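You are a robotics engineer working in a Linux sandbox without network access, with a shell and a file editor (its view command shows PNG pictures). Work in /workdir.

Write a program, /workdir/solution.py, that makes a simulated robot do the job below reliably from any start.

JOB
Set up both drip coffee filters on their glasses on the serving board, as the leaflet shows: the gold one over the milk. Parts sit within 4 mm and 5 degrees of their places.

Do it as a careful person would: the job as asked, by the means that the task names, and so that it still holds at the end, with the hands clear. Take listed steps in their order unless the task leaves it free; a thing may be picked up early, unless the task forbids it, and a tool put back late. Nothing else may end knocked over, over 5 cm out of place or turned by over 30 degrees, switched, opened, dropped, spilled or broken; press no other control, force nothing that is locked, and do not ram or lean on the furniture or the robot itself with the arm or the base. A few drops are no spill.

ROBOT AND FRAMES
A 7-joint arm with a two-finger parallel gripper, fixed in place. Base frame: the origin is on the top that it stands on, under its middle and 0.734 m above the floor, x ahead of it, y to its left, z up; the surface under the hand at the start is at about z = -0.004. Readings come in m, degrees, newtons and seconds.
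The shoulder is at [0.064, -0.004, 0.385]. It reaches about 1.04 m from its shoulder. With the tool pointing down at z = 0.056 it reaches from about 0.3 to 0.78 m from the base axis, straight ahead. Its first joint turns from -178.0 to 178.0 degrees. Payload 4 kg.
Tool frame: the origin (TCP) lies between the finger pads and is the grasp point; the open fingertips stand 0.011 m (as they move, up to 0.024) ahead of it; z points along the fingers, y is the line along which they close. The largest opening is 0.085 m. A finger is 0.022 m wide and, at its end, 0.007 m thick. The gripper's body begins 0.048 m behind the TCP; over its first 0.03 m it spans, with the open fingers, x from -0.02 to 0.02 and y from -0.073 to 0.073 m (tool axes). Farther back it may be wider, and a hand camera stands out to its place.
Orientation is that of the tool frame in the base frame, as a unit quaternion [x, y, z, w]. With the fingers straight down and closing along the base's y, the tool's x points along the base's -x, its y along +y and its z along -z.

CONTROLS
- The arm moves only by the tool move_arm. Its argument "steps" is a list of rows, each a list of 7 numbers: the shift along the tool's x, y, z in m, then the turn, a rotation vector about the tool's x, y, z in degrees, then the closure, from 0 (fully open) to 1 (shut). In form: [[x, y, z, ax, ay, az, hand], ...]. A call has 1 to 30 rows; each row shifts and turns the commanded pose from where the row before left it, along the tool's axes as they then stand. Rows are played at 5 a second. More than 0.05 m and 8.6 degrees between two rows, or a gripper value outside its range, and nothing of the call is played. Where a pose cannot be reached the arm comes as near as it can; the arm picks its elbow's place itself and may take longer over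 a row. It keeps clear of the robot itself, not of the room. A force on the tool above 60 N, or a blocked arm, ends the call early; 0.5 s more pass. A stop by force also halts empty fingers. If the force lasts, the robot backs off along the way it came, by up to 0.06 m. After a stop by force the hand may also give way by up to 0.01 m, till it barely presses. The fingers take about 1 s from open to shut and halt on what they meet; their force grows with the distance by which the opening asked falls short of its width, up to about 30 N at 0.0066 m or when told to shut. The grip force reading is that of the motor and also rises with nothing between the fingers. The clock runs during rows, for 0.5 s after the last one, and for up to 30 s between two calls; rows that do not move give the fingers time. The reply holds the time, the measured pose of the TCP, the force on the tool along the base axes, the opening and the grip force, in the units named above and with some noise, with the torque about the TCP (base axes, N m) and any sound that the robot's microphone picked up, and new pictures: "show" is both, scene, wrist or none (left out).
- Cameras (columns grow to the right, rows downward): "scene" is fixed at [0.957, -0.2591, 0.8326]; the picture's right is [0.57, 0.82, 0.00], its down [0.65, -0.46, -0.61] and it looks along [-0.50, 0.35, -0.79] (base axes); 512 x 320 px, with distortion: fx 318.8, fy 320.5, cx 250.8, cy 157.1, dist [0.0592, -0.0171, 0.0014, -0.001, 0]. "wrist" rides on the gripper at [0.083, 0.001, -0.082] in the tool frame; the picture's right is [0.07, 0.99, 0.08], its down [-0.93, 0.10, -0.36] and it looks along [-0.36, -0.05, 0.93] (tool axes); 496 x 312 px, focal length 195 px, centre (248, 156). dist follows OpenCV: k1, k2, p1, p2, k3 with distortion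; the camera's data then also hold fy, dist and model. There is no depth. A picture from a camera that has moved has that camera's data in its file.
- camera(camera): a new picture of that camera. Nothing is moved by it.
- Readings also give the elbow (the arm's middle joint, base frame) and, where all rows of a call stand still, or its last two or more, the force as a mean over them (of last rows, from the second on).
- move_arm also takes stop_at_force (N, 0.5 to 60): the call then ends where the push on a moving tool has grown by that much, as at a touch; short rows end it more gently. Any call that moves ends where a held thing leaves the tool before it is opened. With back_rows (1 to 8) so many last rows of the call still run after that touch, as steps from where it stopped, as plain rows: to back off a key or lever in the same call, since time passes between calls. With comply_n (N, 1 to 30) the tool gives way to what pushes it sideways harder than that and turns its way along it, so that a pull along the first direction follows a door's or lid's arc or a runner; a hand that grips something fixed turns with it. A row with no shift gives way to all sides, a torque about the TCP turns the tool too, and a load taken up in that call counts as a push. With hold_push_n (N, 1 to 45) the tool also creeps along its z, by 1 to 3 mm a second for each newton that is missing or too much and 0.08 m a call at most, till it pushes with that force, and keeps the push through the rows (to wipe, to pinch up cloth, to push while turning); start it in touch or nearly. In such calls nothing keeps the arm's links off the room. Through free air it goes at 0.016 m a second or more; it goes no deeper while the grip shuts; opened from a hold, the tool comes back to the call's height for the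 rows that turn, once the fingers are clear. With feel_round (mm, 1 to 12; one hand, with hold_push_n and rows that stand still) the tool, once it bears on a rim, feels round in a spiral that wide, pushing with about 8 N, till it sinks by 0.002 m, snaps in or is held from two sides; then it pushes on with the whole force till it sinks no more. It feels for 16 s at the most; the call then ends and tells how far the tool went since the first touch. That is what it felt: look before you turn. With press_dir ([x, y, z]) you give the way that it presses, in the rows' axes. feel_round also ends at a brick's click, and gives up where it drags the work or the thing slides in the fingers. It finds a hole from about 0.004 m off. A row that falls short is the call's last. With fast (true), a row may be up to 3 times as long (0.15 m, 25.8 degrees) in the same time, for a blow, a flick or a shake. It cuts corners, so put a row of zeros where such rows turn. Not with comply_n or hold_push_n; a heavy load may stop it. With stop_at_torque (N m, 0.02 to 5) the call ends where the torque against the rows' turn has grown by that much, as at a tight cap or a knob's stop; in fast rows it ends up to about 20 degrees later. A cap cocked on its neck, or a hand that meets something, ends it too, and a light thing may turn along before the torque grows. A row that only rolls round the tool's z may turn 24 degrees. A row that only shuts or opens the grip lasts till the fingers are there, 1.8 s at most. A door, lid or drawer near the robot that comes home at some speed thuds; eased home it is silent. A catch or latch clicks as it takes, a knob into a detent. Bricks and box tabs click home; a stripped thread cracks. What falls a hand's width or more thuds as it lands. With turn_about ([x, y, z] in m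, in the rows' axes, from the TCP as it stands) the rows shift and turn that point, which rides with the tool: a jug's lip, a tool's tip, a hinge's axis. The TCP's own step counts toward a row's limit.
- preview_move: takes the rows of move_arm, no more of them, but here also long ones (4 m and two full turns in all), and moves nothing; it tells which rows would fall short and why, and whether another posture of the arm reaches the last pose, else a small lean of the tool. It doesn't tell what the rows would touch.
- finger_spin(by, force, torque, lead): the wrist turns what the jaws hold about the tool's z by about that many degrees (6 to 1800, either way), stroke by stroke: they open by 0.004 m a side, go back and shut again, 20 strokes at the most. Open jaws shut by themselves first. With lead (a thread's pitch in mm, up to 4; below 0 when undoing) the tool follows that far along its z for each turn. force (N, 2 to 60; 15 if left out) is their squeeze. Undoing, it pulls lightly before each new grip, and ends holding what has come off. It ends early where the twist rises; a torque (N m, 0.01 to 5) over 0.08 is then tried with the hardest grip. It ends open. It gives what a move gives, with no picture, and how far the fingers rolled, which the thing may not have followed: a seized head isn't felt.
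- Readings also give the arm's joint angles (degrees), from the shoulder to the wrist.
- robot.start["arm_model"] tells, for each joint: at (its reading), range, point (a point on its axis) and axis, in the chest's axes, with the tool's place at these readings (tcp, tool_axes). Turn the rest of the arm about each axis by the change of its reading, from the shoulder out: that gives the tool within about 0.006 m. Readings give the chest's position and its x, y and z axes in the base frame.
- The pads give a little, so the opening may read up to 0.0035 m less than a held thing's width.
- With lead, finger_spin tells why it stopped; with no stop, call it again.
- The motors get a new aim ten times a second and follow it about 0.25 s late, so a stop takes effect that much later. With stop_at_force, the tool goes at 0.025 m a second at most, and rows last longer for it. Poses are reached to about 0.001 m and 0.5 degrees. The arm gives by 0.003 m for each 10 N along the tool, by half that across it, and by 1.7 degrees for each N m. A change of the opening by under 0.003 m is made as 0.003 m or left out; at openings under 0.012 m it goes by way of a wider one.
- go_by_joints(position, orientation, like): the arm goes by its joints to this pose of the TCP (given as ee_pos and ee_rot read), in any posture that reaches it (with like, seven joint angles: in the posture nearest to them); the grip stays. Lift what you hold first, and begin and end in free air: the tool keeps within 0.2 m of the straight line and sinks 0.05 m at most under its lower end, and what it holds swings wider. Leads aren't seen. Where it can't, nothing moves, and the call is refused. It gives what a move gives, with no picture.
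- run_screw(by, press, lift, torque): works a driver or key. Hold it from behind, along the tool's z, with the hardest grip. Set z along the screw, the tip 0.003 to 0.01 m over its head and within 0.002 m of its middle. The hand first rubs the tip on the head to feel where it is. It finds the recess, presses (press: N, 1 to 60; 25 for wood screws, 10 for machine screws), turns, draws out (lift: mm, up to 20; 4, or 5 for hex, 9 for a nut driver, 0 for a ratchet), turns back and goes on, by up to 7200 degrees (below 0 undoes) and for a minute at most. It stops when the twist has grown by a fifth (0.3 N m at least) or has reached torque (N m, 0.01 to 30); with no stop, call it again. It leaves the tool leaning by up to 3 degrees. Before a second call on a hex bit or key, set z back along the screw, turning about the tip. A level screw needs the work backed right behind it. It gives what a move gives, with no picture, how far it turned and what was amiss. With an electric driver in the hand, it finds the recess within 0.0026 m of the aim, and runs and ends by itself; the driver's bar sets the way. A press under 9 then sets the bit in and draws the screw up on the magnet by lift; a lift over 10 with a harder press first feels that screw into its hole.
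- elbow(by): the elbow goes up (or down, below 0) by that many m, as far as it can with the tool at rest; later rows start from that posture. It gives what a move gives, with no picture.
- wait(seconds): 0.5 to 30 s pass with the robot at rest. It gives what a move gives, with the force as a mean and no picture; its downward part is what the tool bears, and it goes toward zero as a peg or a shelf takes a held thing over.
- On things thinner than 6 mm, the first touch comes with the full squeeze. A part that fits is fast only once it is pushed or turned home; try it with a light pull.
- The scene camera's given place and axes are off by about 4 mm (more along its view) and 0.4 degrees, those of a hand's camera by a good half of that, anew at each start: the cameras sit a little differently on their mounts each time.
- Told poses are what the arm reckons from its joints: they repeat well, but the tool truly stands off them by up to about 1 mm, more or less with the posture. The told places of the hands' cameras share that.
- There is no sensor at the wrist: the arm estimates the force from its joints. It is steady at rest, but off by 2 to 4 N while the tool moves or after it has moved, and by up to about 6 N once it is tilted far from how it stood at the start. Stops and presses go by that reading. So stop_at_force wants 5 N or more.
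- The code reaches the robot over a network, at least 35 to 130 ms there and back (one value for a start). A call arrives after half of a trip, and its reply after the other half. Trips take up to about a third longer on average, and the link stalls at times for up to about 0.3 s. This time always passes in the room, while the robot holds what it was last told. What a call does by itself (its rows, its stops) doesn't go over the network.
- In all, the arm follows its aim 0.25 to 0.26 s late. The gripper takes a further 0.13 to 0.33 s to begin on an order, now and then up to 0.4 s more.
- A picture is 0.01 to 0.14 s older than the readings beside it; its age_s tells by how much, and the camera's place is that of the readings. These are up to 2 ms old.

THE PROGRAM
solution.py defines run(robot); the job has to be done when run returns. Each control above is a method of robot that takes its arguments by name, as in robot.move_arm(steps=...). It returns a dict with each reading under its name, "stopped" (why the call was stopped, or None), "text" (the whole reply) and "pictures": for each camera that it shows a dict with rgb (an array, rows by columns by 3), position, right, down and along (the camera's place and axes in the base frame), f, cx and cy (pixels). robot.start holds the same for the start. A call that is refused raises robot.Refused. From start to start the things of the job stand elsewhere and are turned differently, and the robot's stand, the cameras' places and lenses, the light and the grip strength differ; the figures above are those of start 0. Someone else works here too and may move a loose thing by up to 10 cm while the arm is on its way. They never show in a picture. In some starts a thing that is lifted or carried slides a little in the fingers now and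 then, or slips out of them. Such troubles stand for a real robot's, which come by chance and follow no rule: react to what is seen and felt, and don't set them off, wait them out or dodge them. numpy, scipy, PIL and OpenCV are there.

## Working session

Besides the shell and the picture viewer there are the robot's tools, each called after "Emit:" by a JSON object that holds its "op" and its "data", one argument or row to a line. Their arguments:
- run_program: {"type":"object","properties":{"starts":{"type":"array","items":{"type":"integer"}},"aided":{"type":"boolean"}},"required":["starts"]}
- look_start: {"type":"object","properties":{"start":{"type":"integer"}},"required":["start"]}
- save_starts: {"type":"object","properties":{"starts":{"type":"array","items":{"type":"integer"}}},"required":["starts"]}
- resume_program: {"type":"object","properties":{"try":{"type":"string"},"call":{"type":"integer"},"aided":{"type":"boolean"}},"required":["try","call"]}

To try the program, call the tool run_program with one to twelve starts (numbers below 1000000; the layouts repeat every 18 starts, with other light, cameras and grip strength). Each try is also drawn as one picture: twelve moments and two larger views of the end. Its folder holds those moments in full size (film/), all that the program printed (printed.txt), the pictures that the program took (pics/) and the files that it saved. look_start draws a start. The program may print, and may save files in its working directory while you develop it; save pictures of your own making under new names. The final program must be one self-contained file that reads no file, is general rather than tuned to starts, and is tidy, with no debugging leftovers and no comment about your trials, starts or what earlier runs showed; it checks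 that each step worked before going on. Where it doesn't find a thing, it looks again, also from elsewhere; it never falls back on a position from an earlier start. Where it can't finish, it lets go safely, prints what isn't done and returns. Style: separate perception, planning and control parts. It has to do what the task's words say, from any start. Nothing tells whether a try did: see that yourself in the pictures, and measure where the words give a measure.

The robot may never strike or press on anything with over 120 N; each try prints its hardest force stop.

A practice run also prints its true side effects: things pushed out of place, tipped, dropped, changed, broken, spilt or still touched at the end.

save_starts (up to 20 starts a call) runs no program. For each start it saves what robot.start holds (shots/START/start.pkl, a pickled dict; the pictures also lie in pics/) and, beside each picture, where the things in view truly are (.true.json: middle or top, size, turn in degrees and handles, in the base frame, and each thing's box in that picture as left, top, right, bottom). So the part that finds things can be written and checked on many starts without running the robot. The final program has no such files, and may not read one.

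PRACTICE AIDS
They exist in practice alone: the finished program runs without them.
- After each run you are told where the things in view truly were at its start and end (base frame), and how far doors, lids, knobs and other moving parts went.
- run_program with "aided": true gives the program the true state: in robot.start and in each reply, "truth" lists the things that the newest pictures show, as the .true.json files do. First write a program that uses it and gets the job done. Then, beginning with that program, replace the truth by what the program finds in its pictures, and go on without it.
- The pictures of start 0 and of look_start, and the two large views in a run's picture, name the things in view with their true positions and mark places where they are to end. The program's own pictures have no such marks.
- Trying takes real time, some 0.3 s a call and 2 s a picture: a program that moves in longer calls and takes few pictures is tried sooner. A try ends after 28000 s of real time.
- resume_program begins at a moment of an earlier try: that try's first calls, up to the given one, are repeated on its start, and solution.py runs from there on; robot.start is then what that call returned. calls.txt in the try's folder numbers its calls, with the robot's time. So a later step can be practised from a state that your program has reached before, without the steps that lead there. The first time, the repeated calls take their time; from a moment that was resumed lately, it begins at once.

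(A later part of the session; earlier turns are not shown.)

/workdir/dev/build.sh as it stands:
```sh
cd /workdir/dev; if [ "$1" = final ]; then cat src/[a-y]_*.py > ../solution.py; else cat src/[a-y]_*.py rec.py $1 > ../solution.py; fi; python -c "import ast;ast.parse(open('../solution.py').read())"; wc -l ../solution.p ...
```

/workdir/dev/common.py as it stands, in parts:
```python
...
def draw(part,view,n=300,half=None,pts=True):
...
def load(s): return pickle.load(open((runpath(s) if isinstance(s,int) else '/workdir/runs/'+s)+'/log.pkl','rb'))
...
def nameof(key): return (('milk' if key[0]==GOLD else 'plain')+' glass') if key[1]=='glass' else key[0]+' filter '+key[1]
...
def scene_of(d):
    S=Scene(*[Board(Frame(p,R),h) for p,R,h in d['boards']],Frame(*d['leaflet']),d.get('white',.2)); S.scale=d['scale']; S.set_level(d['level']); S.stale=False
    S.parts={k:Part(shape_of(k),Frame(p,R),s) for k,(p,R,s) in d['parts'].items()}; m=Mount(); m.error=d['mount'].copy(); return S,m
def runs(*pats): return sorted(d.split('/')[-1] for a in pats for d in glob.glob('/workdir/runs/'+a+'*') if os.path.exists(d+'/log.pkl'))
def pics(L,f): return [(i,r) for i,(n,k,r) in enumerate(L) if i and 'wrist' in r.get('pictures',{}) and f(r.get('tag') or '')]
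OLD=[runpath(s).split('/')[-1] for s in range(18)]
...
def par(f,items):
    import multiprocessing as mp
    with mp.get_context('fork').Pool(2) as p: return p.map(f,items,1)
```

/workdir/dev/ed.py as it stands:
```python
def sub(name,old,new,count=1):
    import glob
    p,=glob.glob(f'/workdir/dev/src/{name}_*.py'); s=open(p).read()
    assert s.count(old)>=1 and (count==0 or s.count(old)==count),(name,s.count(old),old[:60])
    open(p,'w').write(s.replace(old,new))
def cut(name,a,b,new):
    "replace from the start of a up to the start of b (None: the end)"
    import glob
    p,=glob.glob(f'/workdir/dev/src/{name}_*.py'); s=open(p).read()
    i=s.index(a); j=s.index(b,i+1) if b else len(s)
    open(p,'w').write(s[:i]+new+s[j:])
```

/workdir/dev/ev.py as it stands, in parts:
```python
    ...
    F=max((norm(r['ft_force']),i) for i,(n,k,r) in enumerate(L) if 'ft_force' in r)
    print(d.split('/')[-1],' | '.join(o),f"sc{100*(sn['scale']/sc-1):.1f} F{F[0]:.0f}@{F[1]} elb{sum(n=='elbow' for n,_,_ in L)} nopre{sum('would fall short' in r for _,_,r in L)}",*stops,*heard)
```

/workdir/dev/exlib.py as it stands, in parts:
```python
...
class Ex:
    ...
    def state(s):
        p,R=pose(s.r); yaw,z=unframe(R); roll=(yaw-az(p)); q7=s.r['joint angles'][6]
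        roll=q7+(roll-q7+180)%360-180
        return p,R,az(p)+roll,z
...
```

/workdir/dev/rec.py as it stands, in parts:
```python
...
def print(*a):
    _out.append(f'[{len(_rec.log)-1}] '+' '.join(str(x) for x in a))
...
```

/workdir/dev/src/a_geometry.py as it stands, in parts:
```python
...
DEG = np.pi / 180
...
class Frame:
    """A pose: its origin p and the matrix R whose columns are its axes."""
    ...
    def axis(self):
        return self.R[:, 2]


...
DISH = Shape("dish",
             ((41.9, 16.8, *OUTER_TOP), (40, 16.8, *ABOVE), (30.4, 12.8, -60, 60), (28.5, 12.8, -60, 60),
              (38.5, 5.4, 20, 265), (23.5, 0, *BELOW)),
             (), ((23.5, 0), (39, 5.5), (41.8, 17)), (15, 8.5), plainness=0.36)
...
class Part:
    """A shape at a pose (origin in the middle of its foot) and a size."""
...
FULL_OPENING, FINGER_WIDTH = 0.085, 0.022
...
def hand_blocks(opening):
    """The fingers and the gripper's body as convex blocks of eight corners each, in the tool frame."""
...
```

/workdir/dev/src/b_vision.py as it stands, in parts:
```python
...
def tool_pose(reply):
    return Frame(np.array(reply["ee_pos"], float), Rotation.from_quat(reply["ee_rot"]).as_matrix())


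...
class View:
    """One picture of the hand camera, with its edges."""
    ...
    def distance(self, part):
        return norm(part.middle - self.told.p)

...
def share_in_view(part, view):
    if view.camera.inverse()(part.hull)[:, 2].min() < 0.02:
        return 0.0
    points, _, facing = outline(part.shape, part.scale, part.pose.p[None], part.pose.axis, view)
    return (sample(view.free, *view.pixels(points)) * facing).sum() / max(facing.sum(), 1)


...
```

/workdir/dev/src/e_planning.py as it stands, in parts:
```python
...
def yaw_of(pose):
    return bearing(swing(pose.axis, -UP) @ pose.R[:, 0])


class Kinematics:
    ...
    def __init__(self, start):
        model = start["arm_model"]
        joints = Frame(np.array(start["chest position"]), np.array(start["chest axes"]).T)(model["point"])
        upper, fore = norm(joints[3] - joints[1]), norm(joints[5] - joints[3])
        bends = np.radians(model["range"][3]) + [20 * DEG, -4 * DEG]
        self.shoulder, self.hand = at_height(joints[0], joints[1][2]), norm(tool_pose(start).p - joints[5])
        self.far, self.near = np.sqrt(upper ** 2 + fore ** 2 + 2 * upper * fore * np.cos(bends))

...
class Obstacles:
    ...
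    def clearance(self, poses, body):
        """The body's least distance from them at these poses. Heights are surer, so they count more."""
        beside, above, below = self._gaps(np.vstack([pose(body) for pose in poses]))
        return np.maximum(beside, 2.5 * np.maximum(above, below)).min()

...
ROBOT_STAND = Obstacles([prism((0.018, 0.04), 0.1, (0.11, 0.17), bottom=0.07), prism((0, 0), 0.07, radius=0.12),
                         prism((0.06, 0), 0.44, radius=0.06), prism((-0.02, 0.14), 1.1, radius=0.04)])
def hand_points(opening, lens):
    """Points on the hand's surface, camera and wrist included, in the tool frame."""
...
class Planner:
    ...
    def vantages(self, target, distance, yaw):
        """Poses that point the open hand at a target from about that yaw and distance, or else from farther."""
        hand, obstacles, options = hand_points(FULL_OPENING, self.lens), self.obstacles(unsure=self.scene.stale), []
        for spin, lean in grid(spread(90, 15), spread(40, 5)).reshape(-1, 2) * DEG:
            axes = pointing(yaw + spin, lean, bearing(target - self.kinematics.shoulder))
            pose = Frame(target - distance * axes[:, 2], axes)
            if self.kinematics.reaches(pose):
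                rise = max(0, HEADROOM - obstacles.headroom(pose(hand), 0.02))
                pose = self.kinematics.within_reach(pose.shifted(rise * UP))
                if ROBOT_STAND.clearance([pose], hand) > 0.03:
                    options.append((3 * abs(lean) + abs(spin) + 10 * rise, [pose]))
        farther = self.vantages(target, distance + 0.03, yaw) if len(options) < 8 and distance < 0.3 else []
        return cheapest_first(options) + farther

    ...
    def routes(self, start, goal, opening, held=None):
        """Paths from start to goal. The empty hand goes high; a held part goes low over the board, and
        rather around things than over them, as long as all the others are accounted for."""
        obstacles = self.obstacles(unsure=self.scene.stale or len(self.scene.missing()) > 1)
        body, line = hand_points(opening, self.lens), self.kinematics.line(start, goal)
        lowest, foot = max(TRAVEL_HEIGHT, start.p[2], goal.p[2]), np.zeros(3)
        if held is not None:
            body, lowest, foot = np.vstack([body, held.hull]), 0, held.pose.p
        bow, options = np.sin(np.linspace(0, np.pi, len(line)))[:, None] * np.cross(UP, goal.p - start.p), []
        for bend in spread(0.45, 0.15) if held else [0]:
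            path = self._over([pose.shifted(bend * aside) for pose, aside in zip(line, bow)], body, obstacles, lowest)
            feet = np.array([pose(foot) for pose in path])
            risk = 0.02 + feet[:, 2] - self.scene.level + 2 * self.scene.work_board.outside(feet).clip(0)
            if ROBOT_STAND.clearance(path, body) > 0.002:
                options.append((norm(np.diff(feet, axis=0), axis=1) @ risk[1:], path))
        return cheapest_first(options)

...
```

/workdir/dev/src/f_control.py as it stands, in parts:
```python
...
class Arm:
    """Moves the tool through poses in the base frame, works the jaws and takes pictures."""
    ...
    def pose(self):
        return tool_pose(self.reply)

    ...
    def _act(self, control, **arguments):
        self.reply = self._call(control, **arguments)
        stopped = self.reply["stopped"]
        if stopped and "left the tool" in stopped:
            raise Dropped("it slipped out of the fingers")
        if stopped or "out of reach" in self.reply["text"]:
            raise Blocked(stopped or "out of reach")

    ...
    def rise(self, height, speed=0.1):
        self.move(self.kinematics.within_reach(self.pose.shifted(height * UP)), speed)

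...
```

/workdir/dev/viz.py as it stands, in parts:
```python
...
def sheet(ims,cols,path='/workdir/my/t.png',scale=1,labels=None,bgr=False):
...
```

View /workdir/runs/016_start62/film.png

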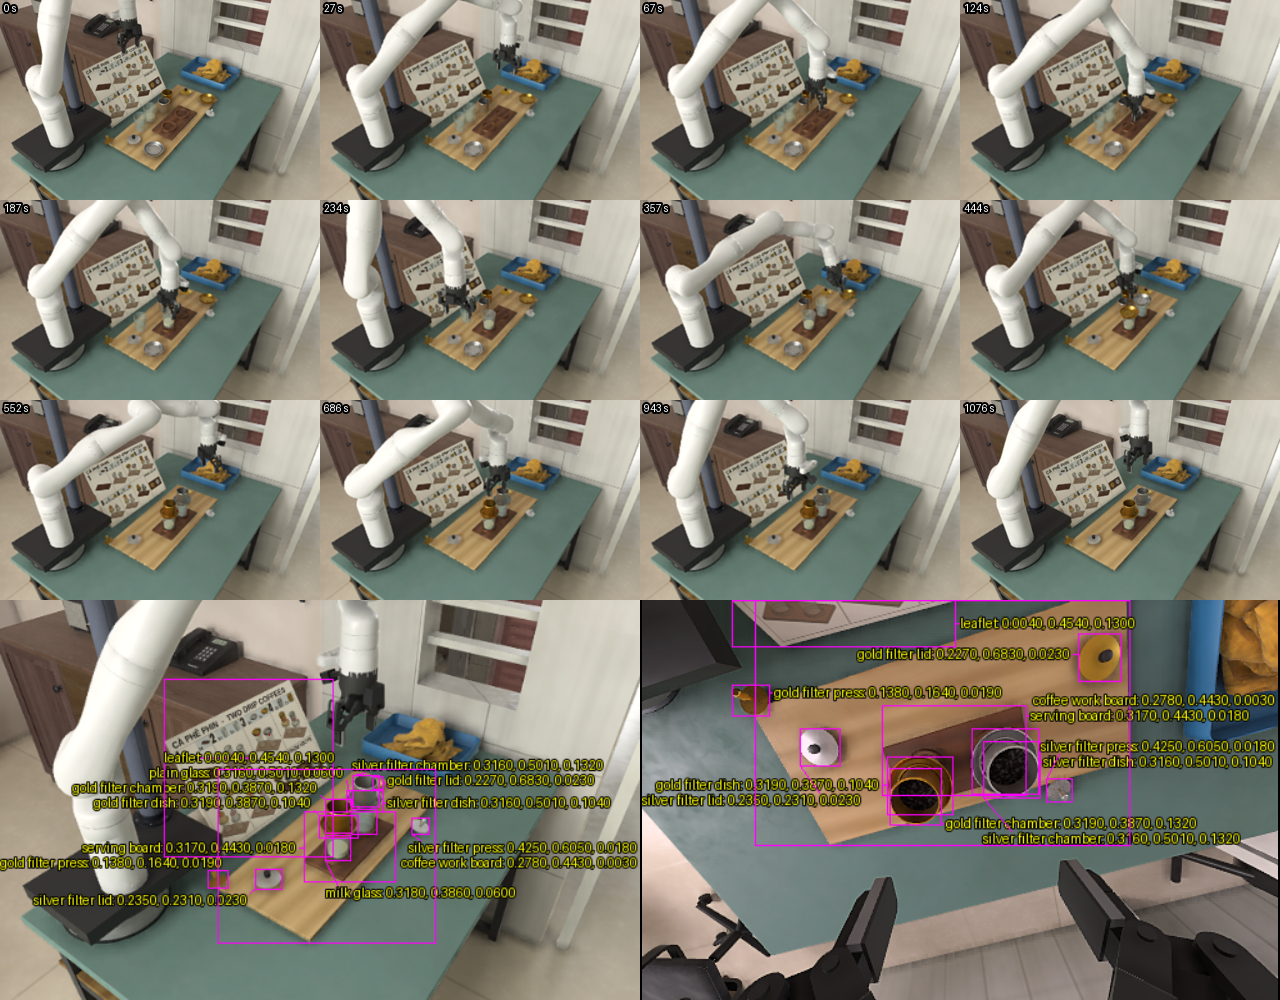

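```bash
cd /workdir/dev; cat > t1.py <<'EOF'
from common import *
np.set_printoptions(precision=0)
L=load('016_start44'); print(L[0][2]['arm_model']['range'])
last=-9
for i,(n,k,r) in enumerate(L[:420]):
    if 'would fall short' in r and i-last>3:
        last=i; q=next(x[2] for x in L[i::-1] if 'joint angles' in x[2]); print(i,q['joint angles'],np.array(q['ee_pos'])*1000,r['text'][:170].replace('\n',' '))
print([ (i,L[i-1][2].get('joint angles',[0]*3)[2],r['joint angles'][2]) for i,(n,k,r) in enumerate(L[:420]) if n=='elbow'])
for d in OLD+runs('011','012','013','014','015','016'):
    L=load(d)
    for i,(n,k,r) in enumerate(L):
        if 'left the tool' in (r.get('stopped') or '') and r.get('snap'):
            key=r['snap']['held'][0]; t=next((t for x in L[i+1:] for t in x[2].get('truth',[]) if t['name']==nameof(key)),None)
            t0=next(x[2]['t'] for x in L[i::-1] if 't' in x[2] and not x[2]['snap']['held'])
            print(d,i,r['tag'].split('/')[-1],np.array(r['ee_pos'])*1000,'held for %.1f'%(r['t']-t0),t and (np.array(t['centre'])*1000,t['tilt']))
EOF
python t1.py
```

```text
[[-175.0, 175.0], [-126.0, 126.0], [-175.0, 175.0], [2.0, 145.0], [-175.0, 175.0], [-117.0, 117.0], [-175.0, 175.0]]
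204 [18.6, 67.3, -65.8, 81.7, -130.9, -61.9, 144.9] [358. 466. 160.] would fall short: row 11, 12 (row 11: joint 7 at its end (1 is at the shoulder); short by 0.002 m and 3.0 degrees; another posture of the arm reaches the last pose)
263 [47.1, 48.0, -30.6, 76.5, -154.7, -62.0, 112.3] [314. 502. 215.] would fall short: row 15 (row 15: joint 7 at its end (1 is at the shoulder); short by 0.0 m and 8.0 degrees; another posture of the arm reaches the last pose)
320 [42.8, 48.1, -29.2, 90.1, -151.5, -49.6, 172.2] [317. 445. 157.] would fall short: row 7, 8, 9, 10, 11, 12, 13, 14 (row 7: joint 7 at its end (1 is at the shoulder); short by 0.0 m and 4.0 degrees; another posture of the arm reaches th
324 [42.8, 48.1, -29.2, 90.1, -151.5, -49.6, 172.2] [317. 445. 157.] would fall short: row 8, 9, 10, 11, 12, 13, 14, 15 (row 8: joint 7 at its end (1 is at the shoulder); short by 0.0 m and 6.0 degrees; another posture of the arm reaches t
328 [42.8, 48.1, -29.2, 90.1, -151.5, -49.6, 172.2] [317. 445. 157.] would fall short: row 8, 9, 10, 11, 12, 13 (row 8: joint 7 at its end (1 is at the shoulder); short by 0.001 m and 7.0 degrees; another posture of the arm reaches the las
349 [59.5, 26.2, -8.7, 136.6, -173.5, -32.3, 62.1] [140. 182. 164.] would fall short: row 24, 25 (row 24: joint 7 at its end (1 is at the shoulder); short by 0.016 m and 4.0 degrees; another posture of the arm reaches the last pose)
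390 [42.7, 47.9, -29.1, 90.1, -151.7, -49.7, 172.7] [318. 444. 158.] would fall short: row 7, 8, 9, 10, 11, 12, 13, 14 (row 7: joint 7 at its end (1 is at the shoulder); short by 0.0 m and 4.0 degrees; another posture of the arm reaches th
394 [42.7, 47.9, -29.1, 90.1, -151.7, -49.7, 172.7] [318. 444. 158.] would fall short: row 8, 9, 10, 11, 12, 13, 14, 15 (row 8: joint 7 at its end (1 is at the shoulder); short by 0.001 m and 6.0 degrees; another posture of the arm reaches
398 [42.7, 47.9, -29.1, 90.1, -151.7, -49.7, 172.7] [318. 444. 158.] would fall short: row 8, 9, 10, 11, 12, 13 (row 8: joint 7 at its end (1 is at the shoulder); short by 0.001 m and 7.0 degrees; another posture of the arm reaches the las
[(48, -42.6, -5.7), (61, 45.2, 21.9), (94, -5.0, -5.0), (134, -40.5, -11.4), (208, -66.3, -66.3), (212, -52.4, -17.5), (235, -85.3, -85.3), (239, -69.4, -23.3), (266, -74.1, -74.1), (271, -85.4, -60.1), (277, -34.9, -2.6), (281, -15.8, -15.8), (291, -50.6, -34.7), (295, -58.6, -41.4), (299, -68.7, -58.7), (318, -55.6, -29.2), (334, -37.3, -34.5), (339, -71.7, -59.1), (348, -44.1, -8.7), (356, -53.6, -53.5), (360, -57.3, -46.6), (364, -68.1, -54.2), (368, -83.0, -71.7), (372, -55.6, -29.9), (388, -56.2, -29.1), (404, -37.2, -34.0), (409, -71.5, -59.9), (415, -34.0, -19.5), (419, -27.5, -19.4)]
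013_start1 375 take silver lid [651. 177.  69.] held for 1.4 (array([649., 178.,  18.]), 0)
014_start41 139 take silver dish [ 364. -166.   62.] held for 1.5 (array([ 397., -133.,   13.]), 0)
014_start41 231 take silver dish [ 361. -112.   62.] held for 1.5 (array([391., -75.,  13.]), 0)
014_start43 115 take gold dish [ 187. -651.   65.] held for 1.5 (array([ 147., -667.,   16.]), 0)
015_start44 144 take silver dish [354. 185.  66.] held for 1.4 (array([345., 232.,  17.]), 0)
015_start49 304 travel silver lid [ 586. -338.   75.] held for 4.2 (array([ 617., -352.,   23.]), 0)
016_start46 117 take gold dish [236. 116.  62.] held for 1.4 (array([252.,  70.,  14.]), 0)
016_start52 117 travel gold dish [342. 170. 166.] held for 5.8 (array([279., 173.,  20.]), 0)
016_start54 160 travel silver dish [511.  38. 157.] held for 6.7 (array([531., -54.,  18.]), 160)
```

```bash
cd /workdir/dev; cat > t1.py <<'EOF'
from common import *
np.set_printoptions(precision=0)
def one(d):
    L=load(d); J=[(i,r['joint angles'],r.get('tag')) for i,(n,k,r) in enumerate(L) if 'joint angles' in r]
    a=np.array([j for _,j,_ in J]); i=a[:,5].argmin()
    if a[:,5].min()<20 or abs(a[:,4]).max()>90: print(d,'min j6',a[:,5].min(),J[i][0],J[i][2],'max j5',abs(a[:,4]).max(),'j3',abs(a[:,2]).max(),'start',a[0])
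    return a[0]
s=np.array(par(one,runs('011','012','013','014','015','016'))); print(s.min(0),s.max(0))
L=load('016_start44')
for i in range(178,204):
    r=L[i][2]
    if 'joint angles' in r: P=tool_pose(r); print(i,r['tag'].split('/')[-1],np.array(r['joint angles']),P.p*1000,round(yaw_of(P)/DEG),P.axis.round(2).tolist())
EOF
python t1.py
```

```text
011_start0 min j6 -2.8 310 advance/take silver lid max j5 63.9 j3 57.1 start [ 42.  27.  -8.  85.   4.  68. 130.]
012_start2 min j6 0.0 99 advance/take gold dish max j5 37.4 j3 52.5 start [  22.   28.   52.   90.  -23.   73. -147.]
012_start22 min j6 -10.1 43 take_stock/feel_level max j5 58.1 j3 34.9 start [ 23.  20. -19. 103.   8.  58. 135.]
012_start25 min j6 14.8 51 advance/take gold glass max j5 42.2 j3 42.8 start [ -32.   28.   10.   83.   -5.   69. -137.]
012_start28 min j6 -9.0 200 advance/take gold press max j5 55.0 j3 50.0 start [ -25.   22.   18.   95.   -7.   65. -136.]
012_start31 min j6 -5.2 229 advance/take silver press max j5 46.0 j3 37.3 start [ -19.   28.   24.   81.  -12.   74. -136.]
013_start21 min j6 -7.2 214 advance/take gold press max j5 50.9 j3 46.6 start [  9.  27. -29. 101.  15.  56. 136.]
013_start24 min j6 -5.1 217 advance/take gold press max j5 64.2 j3 56.8 start [ -47.   31.    4.   84.   -2.   64. -129.]
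013_start27 min j6 -4.6 213 advance/take gold press max j5 48.0 j3 45.3 start [ -1.  32. -34. 101.  22.  54. 137.]
014_start33 min j6 12.1 110 advance/take gold glass max j5 44.2 j3 45.0 start [ -2.  36. -39.  88.  24.  64. 138.]
014_start36 min j6 -3.5 350 advance/take silver lid max j5 70.5 j3 58.2 start [-22.  38. -58.  81.  32.  78. 143.]
014_start38 min j6 0.4 113 advance/take gold dish max j5 39.5 j3 35.1 start [ 22.  28. -18.  80.   9.  73. 139.]
014_start40 min j6 -3.9 239 advance/take silver press max j5 48.1 j3 43.6 start [  6.  33. -33.  90.  20.  63. 136.]
014_start42 min j6 -4.7 425 advance/take gold press max j5 58.5 j3 58.3 start [ -69.   36.    4.   83.   -3.   61. -106.]
015_start33 min j6 0.2 185 advance/take silver dish max j5 55.2 j3 41.7 start [ -2.  36. -39.  88.  24.  64. 138.]
015_start44 min j6 -10.5 142 advance/take silver dish max j5 77.9 j3 44.0 start [ 93.  28. -27.  97.  14.  59.  56.]
015_start46 min j6 -8.1 222 advance/take gold press max j5 61.2 j3 60.1 start [ -31.   25.   11.   86.   -5.   70. -137.]
015_start48 min j6 -6.9 215 advance/take gold press max j5 47.2 j3 49.1 start [   8.   33.   43.   88.  -24.   68. -140.]
016_start44 min j6 -86.4 563 look_again/survey/travel max j5 176.2 j3 100.6 start [ 93.  28. -27.  97.  14.  59.  56.]
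016_start50 min j6 -6.3 240 advance/take silver press max j5 49.0 j3 48.6 start [  11.   44.   44.   80.  -32.   68. -143.]
016_start51 min j6 0.4 139 advance/take silver dish max j5 55.9 j3 65.6 start [-32.  50. -62.  84.  45.  73. 145.]
016_start53 min j6 -2.0 160 advance/take gold dish max j5 49.8 j3 47.5 start [ -1.  33. -39.  82.  21.  72. 140.]
016_start55 min j6 -0.9 164 advance/take gold chamber max j5 64.1 j3 40.7 start [ 16.  24. -24. 100.  11.  59. 136.]
016_start56 min j6 0.2 214 advance/take gold press max j5 47.7 j3 46.6 start [   9.   38.   43.   89.  -28.   64. -140.]
016_start62 min j6 11.2 191 advance/take silver dish max j5 100.2 j3 55.5 start [86. 25. -7. 91.  3. 64. 86.]
011_start8 min j6 -3.3 126 advance/take silver dish max j5 70.5 j3 50.6 start [-20.  22. -49. 101.  18.  65. 145.]
012_start1 min j6 11.0 60 advance/put_in_place/put/let_go gold glass max j5 64.9 j3 78.7 start [-46.  37. -76.  99.  37.  75. 142.]
012_start21 min j6 -1.1 42 take_stock/feel_level max j5 49.1 j3 42.7 start [  9.  27. -29. 101.  15.  56. 136.]
012_start23 min j6 7.5 44 take_stock/feel_level max j5 47.0 j3 46.3 start [ 43.  25.  -8.  99.   4.  56. 127.]
012_start29 min j6 -7.2 232 advance/take gold press max j5 46.2 j3 44.3 start [ 20.  29. -20.  80.  10.  73. 140.]
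013_start1 min j6 -0.6 163 advance/take gold chamber max j5 91.1 j3 78.7 start [-46.  37. -76.  99.  37.  75. 142.]
013_start22 min j6 -4.4 241 advance/take silver press max j5 46.1 j3 38.0 start [ 23.  20. -19. 103.   8.  58. 135.]
013_start25 min j6 -6.3 213 advance/take gold press max j5 42.1 j3 42.6 start [ -32.   28.   10.   83.   -5.   69. -137.]
014_start32 min j6 -6.0 113 advance/take gold dish max j5 48.3 j3 45.0 start [ 66.  32.   4.  80.  -2.  68. 118.]
014_start34 min j6 -1.4 256 advance/take gold dish max j5 46.9 j3 45.4 start [  4.  40. -34.  84.  23.  63. 137.]
014_start35 min j6 -2.2 113 advance/take gold dish max j5 40.7 j3 38.0 start [ 39.  32.  -8.  92.   5.  56. 131.]
014_start37 min j6 -1.0 164 advance/take gold chamber max j5 91.5 j3 51.0 start [-20.  23. -49.  98.  19.  67. 146.]
014_start39 min j6 -8.8 222 advance/take gold press max j5 43.4 j3 38.6 start [ 55.  24.  -8. 100.   4.  57. 115.]
014_start41 min j6 -7.4 276 advance/take silver dish max j5 68.0 j3 51.1 start [  21.   33.   50.   86.  -26.   74. -148.]
014_start43 min j6 -4.9 263 advance/take gold press max j5 49.6 j3 47.4 start [ -70.   34.    8.   80.   -5.   66. -101.]
015_start34 min j6 -4.4 113 advance/take gold dish max j5 48.6 j3 46.2 start [  4.  40. -34.  84.  23.  63. 137.]
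015_start45 min j6 -4.2 183 advance/take silver dish max j5 44.6 j3 42.8 start [ 38.  17.  -9. 102.   3.  61. 132.]
015_start47 min j6 -6.5 228 advance/take gold press max j5 34.6 j3 45.4 start [ 63.  23.  -7.  99.   3.  58. 109.]
015_start49 min j6 -5.4 240 advance/take silver press max j5 56.8 j3 68.1 start [-32.  28. -63. 108.  29.  62. 137.]
016_start45 min j6 -4.1 213 advance/take gold press max j5 40.7 j3 38.7 start [ 38.  17.  -9. 102.   3.  61. 132.]
016_start46 min j6 -8.8 275 advance/take gold press max j5 61.2 j3 59.8 start [ -31.   25.   11.   86.   -5.   70. -137.]
016_start52 min j6 -8.5 164 advance/take gold dish max j5 47.4 j3 48.2 start [ 48.  31.  -0.  84.   0.  65. 132.]
016_start54 min j6 8.6 155 advance/take silver dish max j5 56.6 j3 53.8 start [-18.  24. -50. 105.  21.  61. 139.]
016_start57 min j6 -6.7 222 advance/take gold press max j5 44.8 j3 39.9 start [ 68.  29.  -7.  86.   4.  65. 105.]
[ -70.   17.  -76.   80.  -32.   54. -148.] [ 93.  50.  52. 108.  45.  78. 146.]
178 let_go gold dish [ 47.  41.  13. 102. -34.  47.  38.] [360. 351. 159.] 50 [-0.21, 0.18, -0.96]
180 travel gold dish [ 62.  38.   9. 102.  -8.  41.  58.] [318. 386. 168.] 106 [0.0, -0.0, -1.0]
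181 travel gold dish [ 62.  38.   9. 102.  -8.  41.  58.] [318. 386. 168.] 106 [0.0, -0.0, -1.0]
182 inspect gold dish [ 62.  38.   9. 102.  -8.  41.  58.] [318. 386. 168.] 106 [0.0, -0.0, -1.0]
184 travel gold dish [ 79.  42.  36. 102. -33.  46. -21.] [318. 386. 168.] 6 [0.0, 0.0, -1.0]
185 inspect gold dish [ 79.  42.  36. 102. -33.  46. -21.] [318. 386. 168.] 6 [0.0, 0.01, -1.0]
186 travel silver dish [ 79.  42.  36. 102. -33.  46. -21.] [318. 386. 168.] 6 [0.0, 0.01, -1.0]
188 travel silver dish [ 14.  30.   6. 129. -52.  32.  47.] [356. 172. 170.] 10 [-0.06, 0.37, -0.93]
189 travel silver dish [  2.  48. -12. 130. -77.  14.  77.] [356. 173.  73.] 10 [-0.06, 0.37, -0.93]
190 close_in silver dish [  2.  48. -12. 130. -77.  14.  77.] [356. 173.  73.] 10 [-0.06, 0.37, -0.93]
191 take silver dish [   4.   53.  -11.  129. -100.   14.   99.] [354. 185.  41.] 10 [-0.07, 0.37, -0.93]
192 take silver dish [   4.   53.  -11.  129. -100.   14.   99.] [354. 185.  41.] 10 [-0.07, 0.37, -0.93]
193 take silver dish [  2.  49. -14. 130. -84.  12.  82.] [354. 185.  67.] 10 [-0.07, 0.37, -0.93]
194 check_hold silver dish [  2.  49. -14. 130. -84.  12.  82.] [353. 185.  67.] 10 [-0.07, 0.37, -0.93]
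196 travel silver dish [  19.   67.  -66.   82. -132.  -61.  145.] [353. 471. 160.] 50 [-0.21, 0.18, -0.96]
197 check_hold silver dish [  19.   67.  -66.   82. -132.  -61.  145.] [353. 471. 160.] 50 [-0.21, 0.18, -0.96]
198 put silver dish [  20.   68.  -64.   82. -130.  -60.  144.] [351. 472. 141.] 50 [-0.21, 0.17, -0.96]
199 check_hold silver dish [  20.   68.  -64.   82. -130.  -60.  144.] [351. 472. 141.] 50 [-0.21, 0.17, -0.96]
200 put silver dish [  20.   69.  -64.   82. -130.  -60.  144.] [352. 472. 139.] 50 [-0.21, 0.17, -0.96]
201 put silver dish [  20.   70.  -64.   82. -129.  -59.  144.] [351. 472. 129.] 50 [-0.21, 0.17, -0.96]
202 let_go silver dish [  20.   70.  -64.   83. -129.  -59.  144.] [351. 472. 129.] 50 [-0.21, 0.17, -0.96]
203 let_go silver dish [  19.   67.  -66.   82. -131.  -62.  145.] [358. 466. 160.] 50 [-0.21, 0.17, -0.96]
```

```bash
cd /workdir/dev; python - <<'EOF'
from ed import *
sub('e',"""        hand, obstacles, options = hand_points(FULL_OPENING, self.lens), self.obstacles(unsure=self.scene.stale), []
""","""        hand = np.vstack([hand_points(FULL_OPENING, self.lens), *hand_blocks(FULL_OPENING / 2), *hand_blocks(0)])
        obstacles, options = self.obstacles(unsure=self.scene.stale), []
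""")
sub('e','''"""Poses that point the open hand at a target from about that yaw and distance, or else from farther."""''',
'''"""Poses that point the hand at a target from about that yaw and distance, or else from farther.
        They leave the jaws room to open and shut."""''')
sub('e',"if ROBOT_STAND.clearance([pose], hand) > 0.03:","if ROBOT_STAND.clearance([pose], hand) > 0.04:")
sub('e',"ROBOT_STAND.clearance(path, body) > 0.002","ROBOT_STAND.clearance(path[1:], body) > 0.002")
EOF
cat > /tmp/x.py <<'EOF'


def run(robot):
    arm=Arm(robot); np.set_printoptions(suppress=True,precision=3)
    arm.rise(0.38-arm.pose.p[2],.22); j=np.array(arm.reply['joint angles']); _b.print(j)
    like=j*[1,1,0,1,0,-1,1]; like[6]=(j[6]+360)%360-180
    try:
        r=robot.go_by_joints(position=arm.reply['ee_pos'],orientation=arm.reply['ee_rot'],like=like.tolist()); _b.print(arm.reply['t'],r['text'])
    except robot.Refused as e: _b.print('refused',e)
EOF
sh build.sh /tmp/x.py
cat > t1.py <<'EOF'
from common import *
L=load('016_start54'); S,m=scene_of(L[200][2]['snap']); V=[View(r,m) for i,r in pics(L,lambda t:t=='look_again/survey')]
p=Part(DISH,Frame(np.array([.531,-.054,.01])),S.scale)
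V=sorted([v for v in V[:36] if share_in_view(p,v)>.9],key=lambda v:v.distance(p))[:8]
sheet([draw(p,v,pts=False) for v in V],4,labels=[f'{v.distance(p):.2f}' for v in V])
EOF
python t1.py
```

```text
1619 ../solution.py
```

Emit:
{"op": "resume_program", "data": {
  "try": "016_start44",
  "call": 213,
  "aided": true
}}

```text
start 44: the program ran to its end; ended at 457 s after 2 calls; force stops 0; side effects: none; picture: runs/017_start44/film.png
truly, at the start (base frame, m): milk glass middle [0.205, 0.386, 0.051], turned 177.0 degrees; gold filter dish middle [0.359, 0.687, 0.017], turned -40.0 degrees; gold filter chamber middle [0.187, 0.559, 0.037], turned 81.0 degrees; gold filter press middle [0.139, 0.164, 0.019], turned -28.0 degrees; gold filter lid middle [0.227, 0.683, 0.023], turned -98.0 degrees; plain glass middle [0.214, 0.305, 0.051], turned 143.0 degrees; silver filter dish middle [0.346, 0.232, 0.017], turned -141.0 degrees; silver filter chamber middle [0.216, 0.489, 0.037], turned 144.0 degrees; silver filter press middle [0.423, 0.605, 0.018], turned -145.0 degrees; silver filter lid middle [0.235, 0.231, 0.023], turned 99.0 degrees; leaflet middle [0.004, 0.454, 0.13], turned 87.0 degrees
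truly, at the end (base frame, m): milk glass middle [0.317, 0.387, 0.06], turned 171.0 degrees; gold filter dish middle [0.317, 0.387, 0.104], turned -38.0 degrees; gold filter chamber middle [0.187, 0.559, 0.037], turned 81.0 degrees; gold filter press middle [0.139, 0.164, 0.019], turned -28.0 degrees; gold filter lid middle [0.227, 0.683, 0.023], turned -98.0 degrees; plain glass middle [0.316, 0.501, 0.06], turned 143.0 degrees; silver filter dish middle [0.315, 0.502, 0.104], turned -100.0 degrees; silver filter chamber middle [0.216, 0.489, 0.037], turned 144.0 degrees; silver filter press middle [0.423, 0.606, 0.018], turned -145.0 degrees; silver filter lid middle [0.235, 0.231, 0.023], turned 99.0 degrees; serving board middle [0.317, 0.443, 0.018], turned 91.0 degrees; coffee work board middle [0.278, 0.443, 0.003], turned 91.0 degrees; leaflet middle [0.004, 0.454, 0.13], turned 87.0 degrees
[  34.6   18.7  -38.    93.3 -168.   -72.1  118.2]
439.1 t: 456.8
ee_pos: [0.2449, 0.3598, 0.3805]
ee_rot: [0.994, 0.113, 0.002, 0.002]
ft_force: [-0.6, -0.1, -0.8]
torque: [-0.08, -0.15, -0.11]
gripper_width: 0.0852
grasp_force: 0.0
joint angles: [53.2, 15.4, -12.5, 93.8, 3.7, 71.2, -53.5]
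elbow: [0.1298, 0.0851, 0.791]
chest position: [-0.0, -0.0, 0.3849]
chest axes: [[1.0, 0.0, 0.0], [0.0, 1.0, 0.0], [0.0, 0.0, 1.0]]
```

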